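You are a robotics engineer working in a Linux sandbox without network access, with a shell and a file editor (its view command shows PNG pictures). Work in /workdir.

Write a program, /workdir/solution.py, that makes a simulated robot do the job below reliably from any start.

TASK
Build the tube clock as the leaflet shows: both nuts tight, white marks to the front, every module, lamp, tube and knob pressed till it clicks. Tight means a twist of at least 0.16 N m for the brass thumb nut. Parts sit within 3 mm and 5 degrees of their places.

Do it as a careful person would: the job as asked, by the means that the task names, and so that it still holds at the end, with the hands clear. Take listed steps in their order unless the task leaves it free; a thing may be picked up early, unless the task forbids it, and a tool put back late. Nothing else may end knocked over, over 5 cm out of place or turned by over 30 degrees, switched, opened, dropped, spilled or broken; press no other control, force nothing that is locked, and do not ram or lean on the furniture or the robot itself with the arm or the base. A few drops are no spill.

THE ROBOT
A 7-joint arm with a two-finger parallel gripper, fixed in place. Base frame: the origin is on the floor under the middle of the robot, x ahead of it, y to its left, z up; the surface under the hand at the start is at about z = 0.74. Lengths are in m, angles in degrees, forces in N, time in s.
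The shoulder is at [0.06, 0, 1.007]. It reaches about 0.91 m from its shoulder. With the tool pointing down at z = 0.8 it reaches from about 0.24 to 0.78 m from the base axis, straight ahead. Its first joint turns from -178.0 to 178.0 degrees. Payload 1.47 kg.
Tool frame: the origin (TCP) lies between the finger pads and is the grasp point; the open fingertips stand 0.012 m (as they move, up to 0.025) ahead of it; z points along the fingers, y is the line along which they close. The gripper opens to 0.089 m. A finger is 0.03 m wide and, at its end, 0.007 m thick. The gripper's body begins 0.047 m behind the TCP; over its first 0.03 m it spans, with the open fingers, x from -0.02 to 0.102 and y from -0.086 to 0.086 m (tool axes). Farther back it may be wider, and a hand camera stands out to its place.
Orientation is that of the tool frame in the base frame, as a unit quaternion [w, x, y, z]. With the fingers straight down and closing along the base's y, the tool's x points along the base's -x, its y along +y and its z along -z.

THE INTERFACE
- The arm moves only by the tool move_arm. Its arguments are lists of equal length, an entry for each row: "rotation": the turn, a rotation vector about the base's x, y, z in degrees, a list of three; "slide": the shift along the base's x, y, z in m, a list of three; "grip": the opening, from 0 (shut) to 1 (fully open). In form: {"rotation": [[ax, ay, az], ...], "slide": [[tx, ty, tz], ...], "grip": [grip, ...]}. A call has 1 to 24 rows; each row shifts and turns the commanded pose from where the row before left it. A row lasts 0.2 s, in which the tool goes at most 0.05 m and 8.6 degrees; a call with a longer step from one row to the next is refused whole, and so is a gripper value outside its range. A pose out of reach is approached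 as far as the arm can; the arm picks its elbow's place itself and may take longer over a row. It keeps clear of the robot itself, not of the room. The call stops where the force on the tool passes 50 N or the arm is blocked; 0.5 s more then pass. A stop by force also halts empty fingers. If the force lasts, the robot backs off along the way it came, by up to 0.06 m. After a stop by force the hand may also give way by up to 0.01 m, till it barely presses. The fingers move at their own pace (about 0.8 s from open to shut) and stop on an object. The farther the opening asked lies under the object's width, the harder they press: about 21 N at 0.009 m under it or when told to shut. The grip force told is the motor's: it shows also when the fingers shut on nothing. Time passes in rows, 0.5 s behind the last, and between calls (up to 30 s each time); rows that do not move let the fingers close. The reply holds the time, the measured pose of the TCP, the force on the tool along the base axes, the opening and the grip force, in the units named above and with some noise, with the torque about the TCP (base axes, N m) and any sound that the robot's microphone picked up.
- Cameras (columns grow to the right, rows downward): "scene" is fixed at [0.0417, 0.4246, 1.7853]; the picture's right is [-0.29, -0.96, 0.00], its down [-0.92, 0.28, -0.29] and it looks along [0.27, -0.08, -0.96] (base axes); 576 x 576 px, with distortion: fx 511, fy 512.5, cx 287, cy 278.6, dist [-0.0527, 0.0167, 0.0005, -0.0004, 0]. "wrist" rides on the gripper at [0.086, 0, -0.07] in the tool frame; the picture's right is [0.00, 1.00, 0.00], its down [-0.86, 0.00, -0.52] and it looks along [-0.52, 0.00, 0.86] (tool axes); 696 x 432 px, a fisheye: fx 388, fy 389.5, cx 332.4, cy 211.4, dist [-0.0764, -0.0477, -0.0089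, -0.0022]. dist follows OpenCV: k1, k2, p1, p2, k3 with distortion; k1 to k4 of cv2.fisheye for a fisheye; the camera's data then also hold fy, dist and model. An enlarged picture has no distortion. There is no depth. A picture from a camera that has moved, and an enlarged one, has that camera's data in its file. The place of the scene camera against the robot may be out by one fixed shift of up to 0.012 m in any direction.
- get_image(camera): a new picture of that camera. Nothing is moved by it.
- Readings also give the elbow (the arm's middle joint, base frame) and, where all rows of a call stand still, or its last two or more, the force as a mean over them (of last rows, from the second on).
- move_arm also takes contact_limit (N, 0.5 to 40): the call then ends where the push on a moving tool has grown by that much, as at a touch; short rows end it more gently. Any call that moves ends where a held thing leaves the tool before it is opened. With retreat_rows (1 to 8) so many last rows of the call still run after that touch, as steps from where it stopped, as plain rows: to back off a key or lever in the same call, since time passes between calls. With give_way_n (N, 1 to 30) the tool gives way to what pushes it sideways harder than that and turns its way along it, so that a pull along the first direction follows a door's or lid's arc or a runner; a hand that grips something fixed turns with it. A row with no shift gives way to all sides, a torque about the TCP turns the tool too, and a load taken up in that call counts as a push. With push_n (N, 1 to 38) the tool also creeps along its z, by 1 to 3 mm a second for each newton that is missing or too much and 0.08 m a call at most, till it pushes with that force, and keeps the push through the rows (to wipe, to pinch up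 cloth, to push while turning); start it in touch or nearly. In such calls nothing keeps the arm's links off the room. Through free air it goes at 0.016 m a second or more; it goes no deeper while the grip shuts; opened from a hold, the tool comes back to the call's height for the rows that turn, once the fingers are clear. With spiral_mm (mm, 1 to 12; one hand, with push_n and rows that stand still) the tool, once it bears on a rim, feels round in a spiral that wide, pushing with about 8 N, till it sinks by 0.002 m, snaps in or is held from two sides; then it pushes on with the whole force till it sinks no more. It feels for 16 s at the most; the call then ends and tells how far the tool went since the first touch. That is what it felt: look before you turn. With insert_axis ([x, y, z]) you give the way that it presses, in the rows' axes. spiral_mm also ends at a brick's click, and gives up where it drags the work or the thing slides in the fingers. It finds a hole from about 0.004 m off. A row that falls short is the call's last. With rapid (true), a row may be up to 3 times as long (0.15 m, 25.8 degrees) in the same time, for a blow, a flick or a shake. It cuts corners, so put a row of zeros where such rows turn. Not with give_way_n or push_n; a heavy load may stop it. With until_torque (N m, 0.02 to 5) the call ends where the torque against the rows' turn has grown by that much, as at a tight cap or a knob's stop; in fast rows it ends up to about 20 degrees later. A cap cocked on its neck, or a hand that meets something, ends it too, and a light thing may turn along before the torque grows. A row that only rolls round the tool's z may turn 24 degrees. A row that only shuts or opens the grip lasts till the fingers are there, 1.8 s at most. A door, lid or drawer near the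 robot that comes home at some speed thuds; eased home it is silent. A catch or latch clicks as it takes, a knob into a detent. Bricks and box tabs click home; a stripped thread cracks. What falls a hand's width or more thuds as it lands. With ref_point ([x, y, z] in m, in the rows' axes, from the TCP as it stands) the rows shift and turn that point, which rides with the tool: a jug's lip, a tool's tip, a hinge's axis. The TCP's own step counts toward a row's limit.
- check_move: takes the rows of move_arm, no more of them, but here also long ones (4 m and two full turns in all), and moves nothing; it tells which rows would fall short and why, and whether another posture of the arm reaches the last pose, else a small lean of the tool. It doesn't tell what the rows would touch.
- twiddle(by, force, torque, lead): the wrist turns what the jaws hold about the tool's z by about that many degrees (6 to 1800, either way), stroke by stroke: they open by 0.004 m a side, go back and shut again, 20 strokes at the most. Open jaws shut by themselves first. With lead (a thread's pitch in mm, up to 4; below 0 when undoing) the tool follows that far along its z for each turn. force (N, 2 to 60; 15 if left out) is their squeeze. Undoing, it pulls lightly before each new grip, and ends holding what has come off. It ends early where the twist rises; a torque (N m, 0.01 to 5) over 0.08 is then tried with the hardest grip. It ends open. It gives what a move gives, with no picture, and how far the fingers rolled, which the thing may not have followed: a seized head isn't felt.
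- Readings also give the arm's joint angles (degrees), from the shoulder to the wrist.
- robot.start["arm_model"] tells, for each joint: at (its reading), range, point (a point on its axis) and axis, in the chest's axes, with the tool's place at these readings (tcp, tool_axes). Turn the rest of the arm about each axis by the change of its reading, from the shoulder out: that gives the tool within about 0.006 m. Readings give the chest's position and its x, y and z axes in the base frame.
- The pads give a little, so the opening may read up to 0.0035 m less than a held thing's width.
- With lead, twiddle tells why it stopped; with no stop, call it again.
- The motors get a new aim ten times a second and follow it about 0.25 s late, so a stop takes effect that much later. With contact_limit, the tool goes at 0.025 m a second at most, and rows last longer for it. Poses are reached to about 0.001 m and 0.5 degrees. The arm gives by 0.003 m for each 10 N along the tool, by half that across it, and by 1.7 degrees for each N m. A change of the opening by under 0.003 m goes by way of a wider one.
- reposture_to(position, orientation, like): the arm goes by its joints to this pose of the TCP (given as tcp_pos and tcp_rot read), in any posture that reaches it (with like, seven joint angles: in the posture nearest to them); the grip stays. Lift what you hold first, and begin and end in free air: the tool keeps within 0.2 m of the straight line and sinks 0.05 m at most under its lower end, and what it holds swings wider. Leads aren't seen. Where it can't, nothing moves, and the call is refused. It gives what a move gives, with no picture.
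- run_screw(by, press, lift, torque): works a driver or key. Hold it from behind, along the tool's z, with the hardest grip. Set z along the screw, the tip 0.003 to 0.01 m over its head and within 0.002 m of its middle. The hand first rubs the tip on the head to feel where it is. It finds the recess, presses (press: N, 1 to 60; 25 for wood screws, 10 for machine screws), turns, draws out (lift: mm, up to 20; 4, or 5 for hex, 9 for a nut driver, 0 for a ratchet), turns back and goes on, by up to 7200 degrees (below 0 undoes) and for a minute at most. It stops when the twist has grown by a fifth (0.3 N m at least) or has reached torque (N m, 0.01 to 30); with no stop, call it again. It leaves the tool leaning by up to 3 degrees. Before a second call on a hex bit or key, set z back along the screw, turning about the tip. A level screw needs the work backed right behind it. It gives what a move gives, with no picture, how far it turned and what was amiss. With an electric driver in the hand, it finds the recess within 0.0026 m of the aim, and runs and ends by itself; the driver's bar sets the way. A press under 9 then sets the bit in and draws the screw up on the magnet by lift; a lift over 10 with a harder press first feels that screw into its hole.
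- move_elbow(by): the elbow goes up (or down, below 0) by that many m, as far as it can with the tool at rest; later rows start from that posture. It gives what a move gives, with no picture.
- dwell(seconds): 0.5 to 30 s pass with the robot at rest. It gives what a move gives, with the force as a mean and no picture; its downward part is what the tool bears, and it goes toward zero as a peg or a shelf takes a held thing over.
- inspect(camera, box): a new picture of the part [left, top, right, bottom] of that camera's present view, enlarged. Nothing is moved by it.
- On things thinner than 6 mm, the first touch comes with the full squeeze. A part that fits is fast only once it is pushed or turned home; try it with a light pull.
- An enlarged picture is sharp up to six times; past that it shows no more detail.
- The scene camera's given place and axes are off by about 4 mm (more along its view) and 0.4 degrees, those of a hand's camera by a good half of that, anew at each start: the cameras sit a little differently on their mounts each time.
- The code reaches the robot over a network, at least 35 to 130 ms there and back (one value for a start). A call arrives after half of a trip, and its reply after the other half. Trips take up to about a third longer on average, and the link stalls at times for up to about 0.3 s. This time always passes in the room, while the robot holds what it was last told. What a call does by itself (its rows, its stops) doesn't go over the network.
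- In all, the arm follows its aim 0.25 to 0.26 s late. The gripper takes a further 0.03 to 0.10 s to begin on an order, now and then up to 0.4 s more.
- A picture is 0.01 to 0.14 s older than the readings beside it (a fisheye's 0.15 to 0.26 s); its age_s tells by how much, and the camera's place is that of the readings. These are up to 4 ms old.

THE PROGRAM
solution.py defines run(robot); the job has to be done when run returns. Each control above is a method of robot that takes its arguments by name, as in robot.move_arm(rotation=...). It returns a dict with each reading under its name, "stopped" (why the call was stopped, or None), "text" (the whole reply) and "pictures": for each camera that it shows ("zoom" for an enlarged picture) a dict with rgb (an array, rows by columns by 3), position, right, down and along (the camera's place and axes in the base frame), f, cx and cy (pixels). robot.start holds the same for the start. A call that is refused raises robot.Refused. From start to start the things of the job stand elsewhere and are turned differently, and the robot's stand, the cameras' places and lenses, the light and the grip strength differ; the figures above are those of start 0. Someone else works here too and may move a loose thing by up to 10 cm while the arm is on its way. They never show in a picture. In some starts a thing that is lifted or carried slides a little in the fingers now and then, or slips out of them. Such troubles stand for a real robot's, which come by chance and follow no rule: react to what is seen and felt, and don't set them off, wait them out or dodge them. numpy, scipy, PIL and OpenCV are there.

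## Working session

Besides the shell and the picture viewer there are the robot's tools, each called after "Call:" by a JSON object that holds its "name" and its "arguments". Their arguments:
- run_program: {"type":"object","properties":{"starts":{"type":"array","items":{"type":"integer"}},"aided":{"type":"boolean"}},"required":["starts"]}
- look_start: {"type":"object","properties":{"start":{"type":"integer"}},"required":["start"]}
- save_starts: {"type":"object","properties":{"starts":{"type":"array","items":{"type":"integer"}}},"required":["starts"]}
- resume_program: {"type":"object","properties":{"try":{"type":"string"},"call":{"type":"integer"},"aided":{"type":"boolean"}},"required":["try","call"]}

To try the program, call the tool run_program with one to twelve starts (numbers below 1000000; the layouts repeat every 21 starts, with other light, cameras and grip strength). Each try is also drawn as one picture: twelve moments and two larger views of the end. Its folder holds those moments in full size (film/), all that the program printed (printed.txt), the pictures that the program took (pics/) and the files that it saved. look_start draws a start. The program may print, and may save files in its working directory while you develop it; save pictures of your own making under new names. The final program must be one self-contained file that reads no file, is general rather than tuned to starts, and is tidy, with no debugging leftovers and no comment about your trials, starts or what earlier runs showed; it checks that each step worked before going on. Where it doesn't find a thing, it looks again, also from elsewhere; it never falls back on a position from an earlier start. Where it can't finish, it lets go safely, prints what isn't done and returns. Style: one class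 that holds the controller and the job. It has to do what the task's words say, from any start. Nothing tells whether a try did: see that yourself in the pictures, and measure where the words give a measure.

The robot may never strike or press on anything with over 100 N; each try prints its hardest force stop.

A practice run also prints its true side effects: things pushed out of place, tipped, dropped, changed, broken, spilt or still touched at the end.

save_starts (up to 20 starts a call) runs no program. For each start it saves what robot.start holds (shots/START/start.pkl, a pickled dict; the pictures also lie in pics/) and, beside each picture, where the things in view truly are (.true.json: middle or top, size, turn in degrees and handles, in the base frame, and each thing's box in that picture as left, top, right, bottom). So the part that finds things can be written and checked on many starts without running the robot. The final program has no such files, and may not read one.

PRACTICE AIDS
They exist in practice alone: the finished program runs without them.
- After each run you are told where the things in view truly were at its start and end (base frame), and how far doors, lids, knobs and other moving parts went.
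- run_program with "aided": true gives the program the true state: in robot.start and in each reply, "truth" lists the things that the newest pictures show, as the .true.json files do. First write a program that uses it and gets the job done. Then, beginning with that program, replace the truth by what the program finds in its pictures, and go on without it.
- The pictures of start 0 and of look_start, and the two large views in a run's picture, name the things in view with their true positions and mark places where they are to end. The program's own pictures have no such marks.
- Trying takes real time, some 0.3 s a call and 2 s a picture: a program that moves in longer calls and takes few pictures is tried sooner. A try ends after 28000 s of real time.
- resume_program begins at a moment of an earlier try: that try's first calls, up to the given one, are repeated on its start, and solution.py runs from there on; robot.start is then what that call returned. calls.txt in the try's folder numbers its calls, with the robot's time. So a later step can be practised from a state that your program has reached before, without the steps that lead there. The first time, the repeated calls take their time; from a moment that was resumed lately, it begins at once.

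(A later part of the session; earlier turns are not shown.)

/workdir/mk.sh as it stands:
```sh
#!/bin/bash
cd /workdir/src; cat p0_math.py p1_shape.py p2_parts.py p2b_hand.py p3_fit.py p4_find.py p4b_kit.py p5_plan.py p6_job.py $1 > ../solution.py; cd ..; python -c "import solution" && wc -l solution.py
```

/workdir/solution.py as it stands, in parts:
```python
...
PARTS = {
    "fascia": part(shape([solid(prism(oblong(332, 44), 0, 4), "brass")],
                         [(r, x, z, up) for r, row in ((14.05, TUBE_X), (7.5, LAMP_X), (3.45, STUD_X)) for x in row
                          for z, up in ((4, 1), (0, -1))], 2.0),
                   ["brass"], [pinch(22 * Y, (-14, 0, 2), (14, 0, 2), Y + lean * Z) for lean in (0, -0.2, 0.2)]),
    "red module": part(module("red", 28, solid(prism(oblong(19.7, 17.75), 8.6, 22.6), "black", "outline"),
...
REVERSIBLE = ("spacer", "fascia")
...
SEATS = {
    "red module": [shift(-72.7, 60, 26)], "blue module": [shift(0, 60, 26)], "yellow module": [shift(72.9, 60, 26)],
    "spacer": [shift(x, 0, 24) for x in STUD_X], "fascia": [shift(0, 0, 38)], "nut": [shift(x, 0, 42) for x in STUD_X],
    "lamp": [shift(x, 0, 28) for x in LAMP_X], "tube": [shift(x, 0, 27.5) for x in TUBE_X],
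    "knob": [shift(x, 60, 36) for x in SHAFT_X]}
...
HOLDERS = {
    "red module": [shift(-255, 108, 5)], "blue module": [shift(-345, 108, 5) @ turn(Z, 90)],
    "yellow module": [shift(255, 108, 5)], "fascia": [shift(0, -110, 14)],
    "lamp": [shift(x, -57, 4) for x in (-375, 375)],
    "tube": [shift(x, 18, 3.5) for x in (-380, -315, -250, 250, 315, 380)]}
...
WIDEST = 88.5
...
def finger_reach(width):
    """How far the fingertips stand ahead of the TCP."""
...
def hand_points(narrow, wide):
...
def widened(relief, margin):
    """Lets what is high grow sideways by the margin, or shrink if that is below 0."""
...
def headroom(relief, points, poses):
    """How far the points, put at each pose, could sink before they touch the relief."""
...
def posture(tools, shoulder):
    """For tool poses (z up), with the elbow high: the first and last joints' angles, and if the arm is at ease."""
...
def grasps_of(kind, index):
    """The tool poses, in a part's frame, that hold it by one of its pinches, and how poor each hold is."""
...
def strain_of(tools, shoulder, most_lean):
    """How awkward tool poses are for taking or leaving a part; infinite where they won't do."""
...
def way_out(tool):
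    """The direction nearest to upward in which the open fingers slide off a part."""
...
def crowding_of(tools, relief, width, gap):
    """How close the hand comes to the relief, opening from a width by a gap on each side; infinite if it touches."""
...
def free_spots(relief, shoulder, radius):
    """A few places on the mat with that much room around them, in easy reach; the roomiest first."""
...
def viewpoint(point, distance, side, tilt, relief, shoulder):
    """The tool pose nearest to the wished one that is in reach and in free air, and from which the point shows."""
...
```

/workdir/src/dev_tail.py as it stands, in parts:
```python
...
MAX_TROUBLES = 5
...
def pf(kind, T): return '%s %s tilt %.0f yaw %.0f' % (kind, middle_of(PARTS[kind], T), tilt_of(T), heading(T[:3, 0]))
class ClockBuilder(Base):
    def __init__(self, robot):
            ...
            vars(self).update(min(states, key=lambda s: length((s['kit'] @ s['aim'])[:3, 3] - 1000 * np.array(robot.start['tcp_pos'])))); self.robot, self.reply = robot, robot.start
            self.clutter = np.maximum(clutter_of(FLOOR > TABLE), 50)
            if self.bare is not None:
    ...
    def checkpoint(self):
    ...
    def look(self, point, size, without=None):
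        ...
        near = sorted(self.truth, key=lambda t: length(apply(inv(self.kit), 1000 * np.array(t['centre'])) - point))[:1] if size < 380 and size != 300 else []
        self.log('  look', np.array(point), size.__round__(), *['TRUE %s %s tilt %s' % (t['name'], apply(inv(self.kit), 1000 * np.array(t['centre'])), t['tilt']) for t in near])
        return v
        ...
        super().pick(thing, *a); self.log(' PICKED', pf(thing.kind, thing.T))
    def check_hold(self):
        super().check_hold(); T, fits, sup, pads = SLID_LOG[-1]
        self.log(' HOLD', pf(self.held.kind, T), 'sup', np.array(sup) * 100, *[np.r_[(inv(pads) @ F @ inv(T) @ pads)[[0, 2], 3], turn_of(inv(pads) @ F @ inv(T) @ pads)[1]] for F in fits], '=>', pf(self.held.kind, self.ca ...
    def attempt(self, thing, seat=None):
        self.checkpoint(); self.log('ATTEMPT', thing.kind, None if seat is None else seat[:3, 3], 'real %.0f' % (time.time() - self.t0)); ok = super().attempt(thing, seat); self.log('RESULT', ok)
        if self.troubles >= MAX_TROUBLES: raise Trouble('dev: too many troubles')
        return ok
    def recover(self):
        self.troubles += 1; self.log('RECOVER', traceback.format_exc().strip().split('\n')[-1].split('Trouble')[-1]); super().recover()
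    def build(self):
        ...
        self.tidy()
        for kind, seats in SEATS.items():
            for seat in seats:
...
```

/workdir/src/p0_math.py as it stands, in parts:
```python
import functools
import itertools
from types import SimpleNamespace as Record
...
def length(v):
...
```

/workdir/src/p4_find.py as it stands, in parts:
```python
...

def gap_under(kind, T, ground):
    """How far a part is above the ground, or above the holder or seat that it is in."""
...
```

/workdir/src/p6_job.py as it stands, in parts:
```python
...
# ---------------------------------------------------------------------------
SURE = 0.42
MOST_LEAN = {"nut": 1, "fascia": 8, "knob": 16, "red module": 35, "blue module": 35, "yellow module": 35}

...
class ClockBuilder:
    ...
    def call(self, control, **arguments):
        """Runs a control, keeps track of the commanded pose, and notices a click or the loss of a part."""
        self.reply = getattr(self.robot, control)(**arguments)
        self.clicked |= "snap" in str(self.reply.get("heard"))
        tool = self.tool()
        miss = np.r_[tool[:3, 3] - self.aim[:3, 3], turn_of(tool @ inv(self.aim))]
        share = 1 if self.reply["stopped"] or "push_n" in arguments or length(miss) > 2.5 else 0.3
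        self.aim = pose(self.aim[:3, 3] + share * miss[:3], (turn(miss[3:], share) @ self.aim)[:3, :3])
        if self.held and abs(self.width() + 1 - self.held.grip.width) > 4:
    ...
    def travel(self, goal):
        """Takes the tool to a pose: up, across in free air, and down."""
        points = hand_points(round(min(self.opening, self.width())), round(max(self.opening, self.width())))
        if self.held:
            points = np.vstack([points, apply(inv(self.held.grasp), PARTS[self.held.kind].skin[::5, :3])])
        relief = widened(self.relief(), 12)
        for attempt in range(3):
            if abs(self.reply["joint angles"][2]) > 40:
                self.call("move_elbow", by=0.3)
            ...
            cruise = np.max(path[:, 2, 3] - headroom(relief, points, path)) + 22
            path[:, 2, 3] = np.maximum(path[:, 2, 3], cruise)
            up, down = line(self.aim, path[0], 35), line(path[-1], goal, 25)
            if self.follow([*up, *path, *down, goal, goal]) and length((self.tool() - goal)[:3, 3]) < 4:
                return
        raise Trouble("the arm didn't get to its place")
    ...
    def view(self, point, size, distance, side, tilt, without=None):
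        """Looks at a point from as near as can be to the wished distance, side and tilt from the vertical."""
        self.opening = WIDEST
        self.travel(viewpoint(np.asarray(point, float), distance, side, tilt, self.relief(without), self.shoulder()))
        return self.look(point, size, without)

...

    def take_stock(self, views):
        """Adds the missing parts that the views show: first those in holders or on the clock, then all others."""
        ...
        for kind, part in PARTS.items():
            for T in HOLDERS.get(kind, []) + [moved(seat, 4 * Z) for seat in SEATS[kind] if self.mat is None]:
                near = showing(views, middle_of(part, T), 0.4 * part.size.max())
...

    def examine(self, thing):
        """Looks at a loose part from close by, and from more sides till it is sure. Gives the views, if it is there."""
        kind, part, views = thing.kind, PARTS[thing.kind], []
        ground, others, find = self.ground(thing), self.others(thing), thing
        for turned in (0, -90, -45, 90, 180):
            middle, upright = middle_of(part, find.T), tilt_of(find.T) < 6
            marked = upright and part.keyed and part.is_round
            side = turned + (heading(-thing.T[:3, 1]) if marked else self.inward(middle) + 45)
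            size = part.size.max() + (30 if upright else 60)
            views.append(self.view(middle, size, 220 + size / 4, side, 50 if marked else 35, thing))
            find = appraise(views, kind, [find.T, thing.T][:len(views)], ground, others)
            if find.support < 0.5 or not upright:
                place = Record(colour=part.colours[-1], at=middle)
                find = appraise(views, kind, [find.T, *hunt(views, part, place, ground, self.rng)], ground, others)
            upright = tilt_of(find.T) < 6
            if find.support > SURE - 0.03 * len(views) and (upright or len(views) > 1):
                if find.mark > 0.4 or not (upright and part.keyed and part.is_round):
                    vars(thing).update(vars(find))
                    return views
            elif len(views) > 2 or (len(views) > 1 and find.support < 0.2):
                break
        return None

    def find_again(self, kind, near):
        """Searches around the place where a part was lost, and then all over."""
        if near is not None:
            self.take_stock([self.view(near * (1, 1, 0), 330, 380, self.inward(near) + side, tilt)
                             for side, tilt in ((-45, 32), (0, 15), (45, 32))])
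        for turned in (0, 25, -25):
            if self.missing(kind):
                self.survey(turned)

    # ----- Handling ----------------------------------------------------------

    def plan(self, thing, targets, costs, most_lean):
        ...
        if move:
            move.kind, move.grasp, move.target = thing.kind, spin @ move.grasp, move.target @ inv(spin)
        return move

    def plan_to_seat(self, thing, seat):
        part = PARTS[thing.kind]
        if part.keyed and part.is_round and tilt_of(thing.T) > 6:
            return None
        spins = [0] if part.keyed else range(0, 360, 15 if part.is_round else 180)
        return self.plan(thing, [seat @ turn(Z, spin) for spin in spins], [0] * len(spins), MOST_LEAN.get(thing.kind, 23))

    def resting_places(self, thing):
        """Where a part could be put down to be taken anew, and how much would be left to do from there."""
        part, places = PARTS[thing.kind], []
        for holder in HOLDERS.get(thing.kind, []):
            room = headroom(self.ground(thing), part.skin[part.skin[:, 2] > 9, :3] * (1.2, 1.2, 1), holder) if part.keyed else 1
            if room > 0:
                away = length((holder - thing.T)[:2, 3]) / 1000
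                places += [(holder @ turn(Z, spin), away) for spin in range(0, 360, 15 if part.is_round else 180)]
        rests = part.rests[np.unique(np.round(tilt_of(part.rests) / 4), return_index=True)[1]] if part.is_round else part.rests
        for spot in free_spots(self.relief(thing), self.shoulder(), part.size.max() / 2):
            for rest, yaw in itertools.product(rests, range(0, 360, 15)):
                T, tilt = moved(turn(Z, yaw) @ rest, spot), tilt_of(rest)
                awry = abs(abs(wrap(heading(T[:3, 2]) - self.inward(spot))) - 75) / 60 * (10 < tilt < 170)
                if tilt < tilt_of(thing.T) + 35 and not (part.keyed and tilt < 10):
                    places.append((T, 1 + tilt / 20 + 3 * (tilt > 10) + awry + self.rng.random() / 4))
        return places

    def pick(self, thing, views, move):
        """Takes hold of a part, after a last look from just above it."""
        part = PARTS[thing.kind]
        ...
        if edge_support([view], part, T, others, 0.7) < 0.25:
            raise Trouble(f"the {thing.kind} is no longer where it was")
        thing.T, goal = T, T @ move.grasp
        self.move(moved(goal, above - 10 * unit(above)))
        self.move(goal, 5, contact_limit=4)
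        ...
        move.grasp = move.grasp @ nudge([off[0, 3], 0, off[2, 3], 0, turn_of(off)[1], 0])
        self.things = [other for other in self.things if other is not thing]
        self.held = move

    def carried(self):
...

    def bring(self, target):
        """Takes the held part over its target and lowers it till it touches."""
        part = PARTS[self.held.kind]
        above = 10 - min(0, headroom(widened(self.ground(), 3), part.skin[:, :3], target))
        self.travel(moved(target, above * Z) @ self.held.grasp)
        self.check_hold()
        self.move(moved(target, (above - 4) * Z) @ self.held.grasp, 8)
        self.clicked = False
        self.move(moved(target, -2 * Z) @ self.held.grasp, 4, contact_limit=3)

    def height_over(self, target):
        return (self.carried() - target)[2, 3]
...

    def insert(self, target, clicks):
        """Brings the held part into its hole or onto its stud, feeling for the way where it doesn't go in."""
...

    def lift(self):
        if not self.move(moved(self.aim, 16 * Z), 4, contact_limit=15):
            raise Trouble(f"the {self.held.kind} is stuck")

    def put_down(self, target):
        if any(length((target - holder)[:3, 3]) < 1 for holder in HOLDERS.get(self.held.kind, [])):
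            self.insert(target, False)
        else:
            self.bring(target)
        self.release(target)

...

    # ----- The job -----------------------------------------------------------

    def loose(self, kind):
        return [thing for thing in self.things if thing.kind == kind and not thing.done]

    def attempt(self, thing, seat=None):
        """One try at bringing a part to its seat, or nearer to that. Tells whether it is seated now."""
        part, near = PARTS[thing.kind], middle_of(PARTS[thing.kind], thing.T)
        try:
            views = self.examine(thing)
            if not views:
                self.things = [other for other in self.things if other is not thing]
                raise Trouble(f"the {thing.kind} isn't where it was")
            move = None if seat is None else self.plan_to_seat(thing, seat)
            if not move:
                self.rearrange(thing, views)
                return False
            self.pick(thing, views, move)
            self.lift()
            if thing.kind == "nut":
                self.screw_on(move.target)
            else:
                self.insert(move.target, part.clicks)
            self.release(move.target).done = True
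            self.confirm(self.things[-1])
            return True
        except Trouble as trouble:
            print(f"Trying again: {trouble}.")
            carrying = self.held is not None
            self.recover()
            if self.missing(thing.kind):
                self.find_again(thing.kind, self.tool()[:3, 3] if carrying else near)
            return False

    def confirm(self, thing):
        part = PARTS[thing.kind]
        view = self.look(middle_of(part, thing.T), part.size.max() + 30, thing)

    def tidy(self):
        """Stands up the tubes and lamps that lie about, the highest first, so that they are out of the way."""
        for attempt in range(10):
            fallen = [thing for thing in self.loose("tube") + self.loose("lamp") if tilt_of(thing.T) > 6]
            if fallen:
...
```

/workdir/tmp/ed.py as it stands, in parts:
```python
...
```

```bash
cd /workdir; cat > tmp/e6.py <<'EOF'
from ed import *
f='p6_job.py'
sub('p0_math.py','import functools\n','import contextlib\nimport functools\n')
sub(f,'''        self.reply = getattr(self.robot, control)(**arguments)
''','''        try:
            self.reply = getattr(self.robot, control)(**arguments)
        except self.robot.Refused as refusal:
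            self.aim = self.tool()
            raise Trouble(f"a move was refused ({refusal})")
''')
sub(f,'''            points = np.vstack([points, apply(inv(self.held.grasp), PARTS[self.held.kind].skin[::5, :3])])
        relief = widened(self.relief(), 12)
''','''            points = np.vstack([points, apply(inv(self.held.grasp), PARTS[self.held.kind].skin[::5, :3])])
        elif length((goal - self.aim)[:2, 3]) > 60:
            relief = np.maximum(relief, 66)
''')
sub(f,'''        points = hand_points(round(min(self.opening, self.width())), round(max(self.opening, self.width())))
''','''        points = hand_points(round(min(self.opening, self.width())), round(max(self.opening, self.width())))
        relief = widened(self.relief(), 12)
''')
sub(f,'''            path[:, 2, 3] = np.maximum(path[:, 2, 3], cruise)
''','''            path[:, 2, 3] = np.maximum(path[:, 2, 3], cruise)
            outward = unit((path[:, :3, 3] - self.shoulder()) * (1, 1, 0))
            path = moved(path, -outward * np.maximum(posture(path, self.shoulder()).stretch - 12, 0)[:, None])
''')
sub(f,'''        self.opening = WIDEST
        self.travel(viewpoint(np.asarray(point, float), distance, side, tilt, self.relief(without), self.shoulder()))
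''','''        tool = viewpoint(np.asarray(point, float), distance, side, tilt, self.relief(without), self.shoulder())
        if tool is None:
            raise Trouble("a place is out of the camera's reach")
        self.opening = WIDEST
        self.travel(tool)
''')
sub(f,'''HOLDERS.get(kind, []) + [moved(seat, 4 * Z) for seat in SEATS[kind] if self.mat is None]:''','''HOLDERS.get(kind, []) + [moved(seat, 3 * Z) for seat in SEATS[kind]]:''')
span(f,'    def examine(','    def find_again(','''    def examine(self, thing):
        """Looks at a loose part from close by, and from more sides till it is sure. Gives the views, if it is there."""
        kind, part, views = thing.kind, PARTS[thing.kind], []
        ground, others, find = self.ground(thing), self.others(thing), thing
        turns, sides = iter((45, -45, 115, -115, 180, 0)), []

        def wants_mark():
            return part.marked and tilt_of(find.T) < 6

        def mark_was_faced():
            return find.mark > MARKED and any(abs(wrap(heading(-find.T[:3, 1]) - side)) < 25 for side in sides)

        while len(views) < 6:
            middle, upright = middle_of(part, find.T), tilt_of(find.T) < 6
            face_it = wants_mark() and find.mark > MARKED and not mark_was_faced()
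            sides.append(heading(-find.T[:3, 1]) if face_it else self.inward(middle) + next(turns))
            size = part.size.max() + (30 if upright else 60)
            views.append(self.view(middle, size, 220 + size / 4, sides[-1], 50 if wants_mark() else 35, thing))
            find = appraise(views, kind, [find.T, thing.T][:len(views)], ground, others)
            if find.support < 0.5 or not upright:
                place = Record(colour=part.colours[-1], at=middle)
                find = appraise(views, kind, [find.T, *hunt(views, part, place, ground, self.rng)], ground, others)
            if find.support > SURE - 0.03 * min(len(views), 3):
                vars(thing).update(vars(find))
                if mark_was_faced() if wants_mark() else tilt_of(find.T) < 6 or len(views) > 1:
                    break
            elif len(views) > 2 or (len(views) > 1 and find.support < 0.2):
                return None
        return views

''')
sub(f,'SURE = 0.42\n','SURE, MARKED = 0.42, 0.4\n')
span(f,'    def plan_to_seat(','    def pick(','''    def plan_to_seat(self, thing, seat):
        part = PARTS[thing.kind]
        if part.marked and (tilt_of(thing.T) > 6 or thing.mark < MARKED):
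            return None
        spins = [0] if part.keyed else range(0, 360, 15 if part.is_round else 180)
        return self.plan(thing, [seat @ turn(Z, spin) for spin in spins], [0] * len(spins), MOST_LEAN.get(thing.kind, 23))

    def resting_places(self, thing, away):
        """Where a part could be put down, so many mm away or more, and how much would be left to do from there."""
        part, places = PARTS[thing.kind], []
        for holder in HOLDERS.get(thing.kind, []):
            if not part.keyed or headroom(self.ground(thing), part.skin[part.skin[:, 2] > 9, :3] * (1.2, 1.2, 1), holder) > 0:
                far = length((holder - thing.T)[:2, 3]) / 1000 + max(0, length(holder[:2, 3] - self.shoulder()[:2]) - 620) / 50
                places += [(holder @ turn(Z, spin), far) for spin in range(0, 360, 15 if part.is_round else 180)]
        rests = part.rests[np.unique(np.round(tilt_of(part.rests) / 4), return_index=True)[1]] if part.is_round else part.rests
        spots = free_spots(self.relief(thing), self.shoulder(), part.size.max() / 2)
        for spot, rest, yaw in itertools.product(spots, rests, range(0, 360, 15)):
            T, tilt = moved(turn(Z, yaw) @ rest, spot), tilt_of(rest)
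            tilt = min(tilt, 180 - tilt) if thing.kind in REVERSIBLE else tilt
            awry = abs(abs(wrap(heading(T[:3, 2]) - self.inward(spot))) - 75) / 60 * (10 < tilt < 170)
            if tilt < tilt_of(thing.T) + 35 and not (part.keyed and tilt < 10):
                places += [(moved(T, drop * Z), 1 + tilt / 20 + 3 * (tilt > 10) + awry + drop / 8)
                           for drop in ((0, 4, 8, 12) if part.size.max() < 30 else (0,))]
        return [(T, cost + self.rng.random() / 2) for T, cost in places if length((T - thing.T)[:2, 3]) >= away]

''')
sub(f,'''            raise Trouble(f"the {thing.kind} is no longer where it was")
        thing.T, goal = T, T @ move.grasp
''','''            self.forget(thing)
            raise Trouble(f"the {thing.kind} is no longer where it was")
        thing.T, goal = T, T @ move.grasp
''')
sub(f,'''        self.things = [other for other in self.things if other is not thing]
        self.held = move
''','''        self.forget(thing)
        self.held, move.origin = move, T
''')
sub(f,'''    def take_stock(self''','''    def forget(self, thing):
        self.things = [other for other in self.things if other is not thing]

    def take_stock(self''')
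span(f,'    def bring(','    def height_over(','''    def bring(self, target):
        """Takes the held part over its target and lowers it till it touches."""
        part = PARTS[self.held.kind]
        above = 10 - min(0, headroom(widened(self.ground(), 3), part.skin[:, :3], target))
        self.travel(moved(target, above * Z) @ self.held.grasp)
        self.check_hold()
        self.move(moved(target, (above - 4) * Z) @ self.held.grasp, 8)
        self.clicked = False
        self.move(moved(target, -2 * Z) @ self.held.grasp, 4, contact_limit=3)

''')
span(f,'    def insert(','    # ----- The job','''    def lift(self, height=16):
        """Raises the held part with a light pull. Tells whether it came free."""
        start = self.aim
        for attempt in range(3):
            if self.move(moved(start, height * Z), 3, contact_limit=3.5):
                return True
            if (self.tool() - start)[2, 3] < 3:
                self.move(moved(self.aim, -1.5 * Z), rest=1)
        self.move(start, 3, contact_limit=3.5)
        return False

    def insert(self, target, clicks):
        """Brings the held part into its hole or onto its stud, feeling for the way where it doesn't go in."""
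        def is_home():
            return self.clicked if clicks else self.height_over(target) < 1.5

        def push_on(force):
            height = np.inf
            while not is_home() and -3 < self.height_over(target) < height - 1:
                height = self.height_over(target)
                self.push(force, [self.aim] * 8)

        force, axis = 14 if clicks else 5, pose(target[:3, 3])
        rocking = axis @ turn(Z, 6 * np.sin(np.arange(1, 17) * np.pi / 4) * (self.held.kind != "fascia")) @ inv(axis)
        for attempt in range(3):
            self.bring(target)
            push_on(force if self.height_over(target) < 2.5 else 5)
            if not is_home() and self.height_over(target) > 4:
                self.push(8, [self.aim] * 3, spiral_mm=3 + attempt / 2)
            if not is_home() and self.height_over(target) > 4:
                self.push(6, rocking @ self.aim)
            push_on(force)
            if is_home() or self.height_over(target) < 2.5 or not self.lift(20 - self.height_over(target)):
                return
        raise Trouble(f"the {self.held.kind} didn't go in")

    def press(self, thing):
        """Presses on top of a part with shut fingers till it clicks."""
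        tools = thing.T @ shift(z=PARTS[thing.kind].size[2] + finger_reach(0)) @ turn(Z, np.arange(0, 360, 15)) @ DOWN
        cost = strain_of(tools, self.shoulder(), 5) + crowding_of(moved(tools, -2 * Z), self.relief(thing), 0, 0)
        self.opening, goal = 0, tools[np.argmin(cost)]
        self.travel(moved(goal, 25 * Z))
        self.move(moved(goal, -2 * Z), 4, contact_limit=3)
        for force in (18, 26, 34):
            if not self.clicked:
                self.push(force, [self.aim] * 8)
        self.move(moved(goal, 30 * Z), 10, rest=2)

    def start_thread(self, seat):
        """Sets the held nut on its stud and turns it till it holds against a light pull."""
        seat = seat @ turn(Z, posture(seat @ self.held.grasp, self.shoulder()).last + 120)
        axis = pose(seat[:3, 3])
        for attempt in range(3):
            self.bring(seat)
            self.push(3, axis @ turn(Z, -20.0 * np.arange(1, 12)) @ inv(axis) @ self.aim)
            start = self.aim
            if not self.move(moved(start, 6 * Z), 1, contact_limit=3.5):
                self.move(start)
                return
        raise Trouble("the nut didn't take on its thread")

    def regrip(self, seat):
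        """Opens the fingers around a nut on its stud, turns the hand back and grips the nut again."""
        held, self.held = self.held, None
        self.grip(held.grip.width + 10)
        hold = seat @ shift(z=4 + finger_reach(held.grip.width)) @ DOWN
        hold = hold @ turn(Z, -110 - posture(hold, self.shoulder()).last)
        self.follow([*(self.aim @ turn(Z, np.arange(-22, -110 - self.reply["joint angles"][6], -22.0))), ])
        self.move(hold, 3)
        self.grip(0)
        self.held = held

    def tighten(self, seat):
        """Runs a started nut down its stud, stroke by stroke, and turns it tight."""
        strokes = np.arange(1, 11)
        for stroke in range(16):
            self.regrip(seat)
            if not self.follow(self.aim @ pose(np.outer(strokes * 22 / 360, Z)) @ turn(Z, 22.0 * strokes), until_torque=0.1):
                self.regrip(seat)
                rest = self.reply["ft_torque"][2]
                tight = not self.follow(self.aim @ turn(Z, 2.0 * np.arange(1, 25)), until_torque=0.2)
                if tight or self.reply["ft_torque"][2] - rest > 0.17:
                    return
        raise Trouble("the nut didn't get tight")

    def release(self, target):
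        """Lets go of the held part and draws the hand away; the part is noted to be at the target or under it."""
        held, self.held = self.held, None
        drop = np.clip(gap_under(held.kind, target, self.ground()), 0, 15)
        thing = Record(kind=held.kind, T=moved(target, -drop * Z), mark=held.mark, done=False)
        self.things.append(thing)
        self.grip(held.grip.width + 2 * held.gap)
        tips = apply(self.aim, finger_reach(held.grip.width) * Z)
        rise = max(28, apply(target, PARTS[held.kind].corners)[:, 2].max() + 10 - tips[2])
        self.move(moved(self.aim, rise * way_out(self.aim)), 10, rest=2)
        return thing

    def put_down(self, target):
        if any(length((target - holder)[:3, 3]) < 2 for holder in HOLDERS.get(self.held.kind, [])):
            self.insert(target, False)
        else:
            self.bring(target)
        self.release(target)

    def rearrange(self, thing, views, away=0):
        """Stands a part in a holder, or lays it down in the open, to be taken anew. Tells whether there was a way."""
        places = self.resting_places(thing, away)
        move = self.plan(thing, *zip(*places), 68) if places else None
        if move:
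            self.pick(thing, views, move)
            if not self.lift():
                raise Trouble(f"the {thing.kind} is stuck")
            self.put_down(move.target)
        return move is not None

    def make_room(self, thing):
        """Moves one of the nearest loose parts away from a part that can't be taken as it lies."""
        def distance(other):
            return length(middle_of(PARTS[other.kind], other.T) - middle_of(PARTS[thing.kind], thing.T))

        for other in sorted((other for other in self.things if not other.done), key=distance)[1:4]:
            views = distance(other) < 110 and self.examine(other)
            if views and self.rearrange(other, views, 60):
                return
        raise Trouble(f"the {thing.kind} can't be taken as it lies")

    def recover(self):
        """Gets the hand empty and free. A part that it still holds goes back to where it came from."""
        if self.held and self.width() > 3:
            self.held.grip = Record(width=self.width() + 1)
            with contextlib.suppress(Trouble):
                if self.lift():
                    self.put_down(self.held.origin)
        self.held = None
        self.grip(max(self.opening, self.width() + 8))
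        self.move(moved(self.aim, np.clip(140 - self.aim[2, 3], 0, 60) * way_out(self.aim)), 10)

''')
sub(f,'move.kind, move.grasp, move.target = thing.kind, spin @ move.grasp, move.target @ inv(spin)','vars(move).update(kind=thing.kind, mark=thing.mark, grasp=spin @ move.grasp, target=move.target @ inv(spin))')
span(f,'    def loose(',None,'''    def loose(self, kind):
        return [thing for thing in self.things if thing.kind == kind and not thing.done]

    def open_seats(self, kind):
        return [seat for seat in SEATS[kind]
                if not any(thing.done and thing.kind == kind and is_at(thing.T, seat) for thing in self.things)]

    def sits(self, thing):
        """Whether a part that was just put in place shows there."""
        part, others = PARTS[thing.kind], self.others(thing)
        middle = middle_of(part, thing.T)
        views = [self.look(middle, part.size.max() + 30, thing)]
        for side in (40, -40, None):
            find = refine(views, thing.kind, thing.T, self.ground(thing), others, (1.5, 1, 0.6, 0.5))
            if find.support > 0.3 and length(middle_of(part, find.T) - middle) < 2.5 and tilt_of(find.T) < 4.5:
                return True
            if side:
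                views.append(self.view(middle, part.size.max() + 30, 220 + part.size.max() / 3, self.inward(middle) + side, 40, thing))
        return False

    def mount(self, thing, views, move):
        """Takes a part to its seat and makes it fast there."""
        kind, part, seat = thing.kind, PARTS[thing.kind], move.target
        self.pick(thing, views, move)
        self.clicked = False
        free = self.lift()
        if not free and not is_at(thing.T, seat):
            raise Trouble(f"the {kind} is stuck")
        if kind == "nut":
            if free:
                self.start_thread(seat)
            self.tighten(seat)
        elif free:
            self.insert(seat, part.clicks)
        thing = self.release(seat)
        if part.clicks and not self.clicked:
            self.press(thing)
        thing.done = self.clicked or self.sits(thing)
        if not thing.done:
            self.forget(thing)
            raise Trouble(f"the {kind} doesn't sit in its place")

    def attempt(self, thing, seat=None):
        """One try at bringing a part to its seat, or nearer to that."""
        near = middle_of(PARTS[thing.kind], thing.T)
        try:
            views = self.examine(thing)
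            if not views:
                self.forget(thing)
                raise Trouble(f"the {thing.kind} isn't where it was")
            move = None if seat is None else self.plan_to_seat(thing, seat)
            if move:
                self.mount(thing, views, move)
            elif not self.rearrange(thing, views):
                self.make_room(thing)
        except Trouble as trouble:
            print(f"Trying again: {trouble}.")
            last = self.tool()[:3, 3]
            self.recover()
            for kind in PARTS:
                if self.missing(kind):
                    self.find_again(kind, [last, near] if length((last - near)[:2]) > 150 else [near])

    def tidy(self):
        """Stands up the tubes and lamps that lie about, the highest first, so that they are out of the way."""
        for attempt in range(10):
            fallen = [thing for thing in self.loose("tube") + self.loose("lamp") if tilt_of(thing.T) > 6]
            if fallen:
                self.attempt(max(fallen, key=lambda thing: middle_of(PARTS[thing.kind], thing.T)[2] + 15 * attempt * self.rng.random()))

    def install(self, kind):
        """Fills all seats of a kind, taking first what is on a seat already, then what is nearest to the arm."""
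        tries = 0
        while seats := self.open_seats(kind):
            if not self.loose(kind):
                self.find_again(kind, [])
            if not self.loose(kind) or tries == 8:
                raise Trouble(f"a {kind} couldn't be {'put in place' if self.loose(kind) else 'found'}")
            begun = [(thing, seat) for thing in self.loose(kind) for seat in seats if is_at(thing.T, seat)]
            nearest = min(self.loose(kind), key=lambda thing: length(thing.T[:3, 3] - self.shoulder()) + 60 * tries * self.rng.random())
            self.attempt(*(begun[0] if begun else (nearest, seats[0])))
            tries = tries + 1 if len(self.open_seats(kind)) == len(seats) else 0

    def build(self):
        self.locate_clock()
        self.survey()
        self.tidy()
        for kind in SEATS:
            self.install(kind)

    def run(self):
        try:
            self.build()
        except Trouble as trouble:
            print(f"Giving up: {trouble}.")
            self.recover()
        self.move(moved(self.aim, max(0, 180 - self.aim[2, 3]) * Z))
        left = [kind for kind in SEATS if self.open_seats(kind)]
        print("Not done: " + ", ".join(left) + "." if left else "The clock is built.")


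def run(robot):
    ClockBuilder(robot).run()
''')
span(f,'    def find_again(','    # ----- Handling','''    def find_again(self, kind, places):
        """Searches around the places where a part may have been lost, and then all over."""
        for place in places:
            if self.missing(kind):
                self.take_stock([self.view(place * (1, 1, 0), 330, 380, self.inward(place) + side, tilt)
                                 for side, tilt in ((-45, 32), (0, 15), (45, 32))])
        for turned in (0, 25, -25):
            if self.missing(kind):
                self.survey(turned)

''')
sub('p4_find.py','''def gap_under(''','''def is_at(T, place):
    """Whether a part stands upright over a seat or a holder."""
    return length((T - place)[:2, 3]) < 4 and tilt_of(T) < 8


def gap_under(''')
EOF
cd tmp; python e6.py; cd ..; ./mk.sh; python - <<'EOF'
import time,sys; sys.path.insert(0,'/workdir')
from solution import *
for k,p in PARTS.items():
    for i,g in enumerate(p.grips):
        t=time.time(); G,c=grasps_of(k,i); v=np.abs(G[:,2,2]+1)<1e-3
        print(k,i,len(G),'%.2fs'%(time.time()-t),'min cost %.2f'%c.min(), 'vertical tip', apply(G[v][np.argmin(c[v])],finger_reach(g.width)*Z).round(1) if v.any() else None)
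EOF
```

```text
1671 solution.py
fascia 0 5428 2.31s min cost 0.01 vertical tip [ 0.   0.  -1.5]
fascia 1 2912 1.16s min cost 0.56 vertical tip None
fascia 2 2854 1.06s min cost 0.56 vertical tip None
red module 0 1368 2.00s min cost 0.64 vertical tip [0.  0.  9.6]
red module 1 11576 4.09s min cost 3.51 vertical tip [0.  0.  4.3]
red module 2 11488 3.73s min cost 4.01 vertical tip [0.  0.  4.3]
blue module 0 608 1.49s min cost 1.06 vertical tip [0.  0.  9.6]
blue module 1 580 1.28s min cost 1.21 vertical tip [0.  0.  9.6]
blue module 2 596 1.59s min cost 1.21 vertical tip [0.  0.  9.6]
blue module 3 376 1.25s min cost 1.86 vertical tip [ 0.   0.  11.6]
blue module 4 370 1.24s min cost 1.98 vertical tip [ 0.   0.  11.6]
blue module 5 11568 2.89s min cost 3.51 vertical tip [0.  0.  4.3]
blue module 6 11488 2.83s min cost 4.01 vertical tip [0.  0.  4.3]
yellow module 0 700 1.51s min cost 1.00 vertical tip [ 0.  0. 10.]
yellow module 1 11594 3.28s min cost 3.51 vertical tip [0.  0.  4.3]
yellow module 2 11488 3.52s min cost 4.01 vertical tip [0.  0.  4.3]
tube 0 133272 1.85s min cost 0.01 vertical tip [ 0.  0. 35.]
tube 1 2880 0.46s min cost 0.51 vertical tip None
lamp 0 137880 1.99s min cost 0.01 vertical tip [ 0.   0.  29.3]
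nut 0 148896 1.76s min cost 0.01 vertical tip [0. 0. 3.]
knob 0 141552 1.56s min cost 0.01 vertical tip [ 0.   0.  -3.1]
spacer 0 144000 1.75s min cost 0.01 vertical tip [ 0.   0.  -3.5]
```

```bash
cd /workdir; cat > tmp/e7.py <<'EOF'
from ed import *
f='p6_job.py'
span(f,'    def lift(','    def insert(','''    def lift(self):
        """Raises the held part, from a seat with a light pull only. Tells whether it came free."""
        start, seated = self.aim, any(is_at(self.carried(), seat) for seat in SEATS[self.held.kind])
        for attempt in range(2):
            if self.move(moved(start, 16 * Z), 4, contact_limit=4 if seated else 15):
                return True
            self.move(start, 3)
        return False

''')
sub(f,'not self.lift(20 - self.height_over(target))','not self.lift()')
span(f,'    def regrip(','    def tighten(','''    def regrip(self, seat):
        """Opens the fingers around a nut on its stud, turns the hand back and grips the nut again."""
        held, self.held = self.held, None
        self.grip(held.grip.width + 10)
        hold = pose(seat[:3, 3] + (4 + finger_reach(held.grip.width)) * Z) @ turn(Z, heading(self.aim[:3, 0])) @ DOWN
        back = -110 - posture(hold, self.shoulder()).last
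        self.follow([*line(self.aim, hold, 5), *hold @ turn(Z, np.linspace(0, back, int(abs(back) / 23) + 2)[1:])])
        self.grip(0)
        self.held = held

''')
f='dev_tail.py'
span(f,'    def check_hold(','    def recover(','''    def check_hold(self):
        T = self.carried(); tool = self.tool(); super().check_hold(); F = self.carried(); D = inv(tool) @ F @ inv(T) @ tool
        self.log(' HOLD', pf(self.held.kind, T), 'by', (F - T)[:3, 3], turn_of(D), 'grip', self.reply['grip_force'])
    def sits(self, thing):
        ok = super().sits(thing); self.log(' SITS', ok); return ok
    def attempt(self, thing, seat=None):
        self.checkpoint(); self.log('ATTEMPT', thing.kind, None if seat is None else seat[:3, 3], 'real %.0f' % (time.time() - self.t0)); super().attempt(thing, seat)
        if self.troubles >= MAX_TROUBLES: raise Trouble('dev: too many troubles')
''')
span(f,'        for kind, seats in SEATS.items():',None,'''        for kind in SEATS: self.install(kind)
        self.checkpoint()
''')
sub(f,"'TRUE %s %s tilt %s' % (t['name'], apply(inv(self.kit), 1000 * np.array(t['centre'])), t['tilt'])","'TRUE %s %s tilt %s yaw %.0f' % (t['name'][:14], apply(inv(self.kit), 1000 * np.array(t['centre'])), t['tilt'], wrap(t['yaw'] - heading(self.kit[:3, 0])))")
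sub(f,"            self.clutter = np.maximum(","            for t in self.things: vars(t).setdefault('mark', 0)\n            self.clutter = np.maximum(")
EOF
cd tmp; python e7.py; cd ..; ./mk.sh dev_tail.py; grep -A3 "PICKED fascia" runs/014_start12/log.txt | cut -c1-200; ls runs/014_start12/state_* runs/014_start0/state_*; rm tmp/resume*.pk; cp runs/014_start12/state_201.pk tmp/resume1.pk;  cp runs/014_start0/state_214.pk tmp/resume2.pk; python - <<'EOF'
import sys; sys.path.insert(0,'/workdir/tmp')
from ld import *
for run,ns in (('014_start12',(204,206,208,210)),):
    for n in ns:
        try: v=loadview(run,n)
        except Exception as e: continue
        th=[(k,T) for k,T,w in v.things if w]
        if th:
            k,T=th[0]; s=mark_spin([v],PARTS[k],T,v.others); print(n,k,T[:3,3],s,heading(T[:3,0])+s[0],[(t['name'],wrap(t['yaw']-heading(v.kit[:3,0]))) for t in v.truth if 'lamp' in t['name']])
EOF
```

```text
1747 solution.py
 147   319  PICKED fascia [   0.1 -110.2   16.1] tilt 0 yaw 0
 148   320    . move_a 5 {'contact_limit': 15} [   0.2 -108.5   51.7] lean 0 F [-0.4 -0.7 -1.6] Mz -0.02 w 44.2 q [ 62   0 -16 148   0  32 -88]   part [   0.4 -108.4   30.1]
 149   323    . move_a 9  [-0.4 -0.8 79.1] lean 0 F [ 0.6 -0.1 -1.1] Mz 0.00 w 44.2 q [ 66  14 -20 124   7  42 -94]   part [-0.2 -0.7 57.5]
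 150   323   look [-0.2 -0.7 59.5] 372 TRUE gold fascia [-0.4 -1.1 59.2] tilt 0
runs/014_start0/state_105.pk
runs/014_start0/state_123.pk
runs/014_start0/state_13.pk
runs/014_start0/state_141.pk
runs/014_start0/state_148.pk
runs/014_start0/state_165.pk
runs/014_start0/state_179.pk
runs/014_start0/state_196.pk
runs/014_start0/state_214.pk
runs/014_start0/state_243.pk
runs/014_start0/state_481.pk
runs/014_start0/state_49.pk
runs/014_start0/state_500.pk
runs/014_start0/state_69.pk
runs/014_start0/state_808.pk
runs/014_start0/state_851.pk
runs/014_start0/state_876.pk
runs/014_start0/state_88.pk
runs/014_start0/state_887.pk
runs/014_start0/state_894.pk
runs/014_start12/state_103.pk
runs/014_start12/state_120.pk
runs/014_start12/state_13.pk
runs/014_start12/state_139.pk
runs/014_start12/state_155.pk
runs/014_start12/state_179.pk
runs/014_start12/state_201.pk
runs/014_start12/state_223.pk
runs/014_start12/state_245.pk
runs/014_start12/state_267.pk
runs/014_start12/state_289.pk
runs/014_start12/state_312.pk
runs/014_start12/state_335.pk
runs/014_start12/state_358.pk
runs/014_start12/state_51.pk
runs/014_start12/state_70.pk
runs/014_start12/state_87.pk
204 lamp [-374.5  -57.4    3.3] (np.float64(358.0), np.float64(1.720626990000407)) 357.1854359945466 [('colon lamp', np.float64(0.05207888548693518)), ('colon lamp', np.float64(0.05207888548693518))]
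206 lamp [-374.5  -57.4    3.3] (np.float64(0.0), np.float64(0.0)) -0.8145640054534069 [('colon lamp', np.float64(0.05207888548693518)), ('colon lamp', np.float64(0.05207888548693518))]
208 lamp [-374.5  -57.4    3.3] (np.float64(358.0), np.float64(0.8468904495239258)) 357.1854359945466 [('colon lamp', np.float64(0.05207888548693518)), ('colon lamp', np.float64(0.05207888548693518))]
```

Call:
{"name": "resume_program", "arguments": {"try": "014_start12", "call": 201, "aided": true}}

```text
start 12: the program ran to its end; ended at 1317 s after 295 calls; force stops 0; side effects: none; picture: runs/019_start12/film.png
truly, at the start (base frame, m): brass spacer middle [0.076, 0.515, 0.759], turned 102.0 degrees; gold fascia middle [0.316, 0.274, 0.768], turned -45.0 degrees; brass thumb nut middle [0.495, 0.099, 0.76], turned -45.0 degrees; brass thumb nut middle [0.537, 0.057, 0.76], turned -45.0 degrees; digit tube middle [0.23, 0.541, 0.793], turned -45.0 degrees; digit tube middle [0.184, 0.587, 0.793], turned -10.0 degrees; digit tube middle [0.138, 0.633, 0.793], turned -95.0 degrees; digit tube middle [0.583, 0.187, 0.793], turned -25.0 degrees; digit tube middle [0.629, 0.142, 0.793], turned -115.0 degrees; digit tube middle [0.675, 0.096, 0.793], turned -45.0 degrees; colon lamp middle [0.088, 0.576, 0.787], turned -45.0 degrees; colon lamp middle [0.619, 0.046, 0.787], turned -45.0 degrees; red power module middle [0.29, 0.608, 0.768], turned -45.0 degrees; blue timer module middle [0.226, 0.672, 0.766], turned 45.0 degrees; yellow receiver module middle [0.65, 0.248, 0.767], turned -45.0 degrees; cream setting knob middle [0.7, 0.198, 0.761], turned -45.0 degrees
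truly, at the end (base frame, m): gold fascia middle [0.393, 0.351, 0.792], turned -45.0 degrees; brass thumb nut middle [0.286, 0.459, 0.802], turned -111.0 degrees; brass thumb nut middle [0.501, 0.243, 0.802], turned 169.0 degrees; digit tube middle [0.381, 0.364, 0.817], turned -45.0 degrees; digit tube middle [0.406, 0.338, 0.817], turned -46.0 degrees; digit tube middle [0.474, 0.27, 0.817], turned -45.0 degrees; digit tube middle [0.313, 0.432, 0.817], turned -44.0 degrees; digit tube middle [0.339, 0.406, 0.817], turned -45.0 degrees; digit tube middle [0.449, 0.296, 0.817], turned -44.0 degrees; colon lamp middle [0.428, 0.317, 0.811], turned -44.0 degrees; colon lamp middle [0.36, 0.385, 0.811], turned -44.0 degrees; red power module middle [0.385, 0.445, 0.79], turned -45.0 degrees; blue timer module middle [0.436, 0.393, 0.787], turned -45.0 degrees; yellow receiver module middle [0.487, 0.342, 0.788], turned -45.0 degrees; cream setting knob middle [0.339, 0.491, 0.797], turned -2.0 degrees; cream setting knob middle [0.534, 0.296, 0.797], turned 42.0 degrees
Trying again: the knob has slipped.
The clock is built.
```

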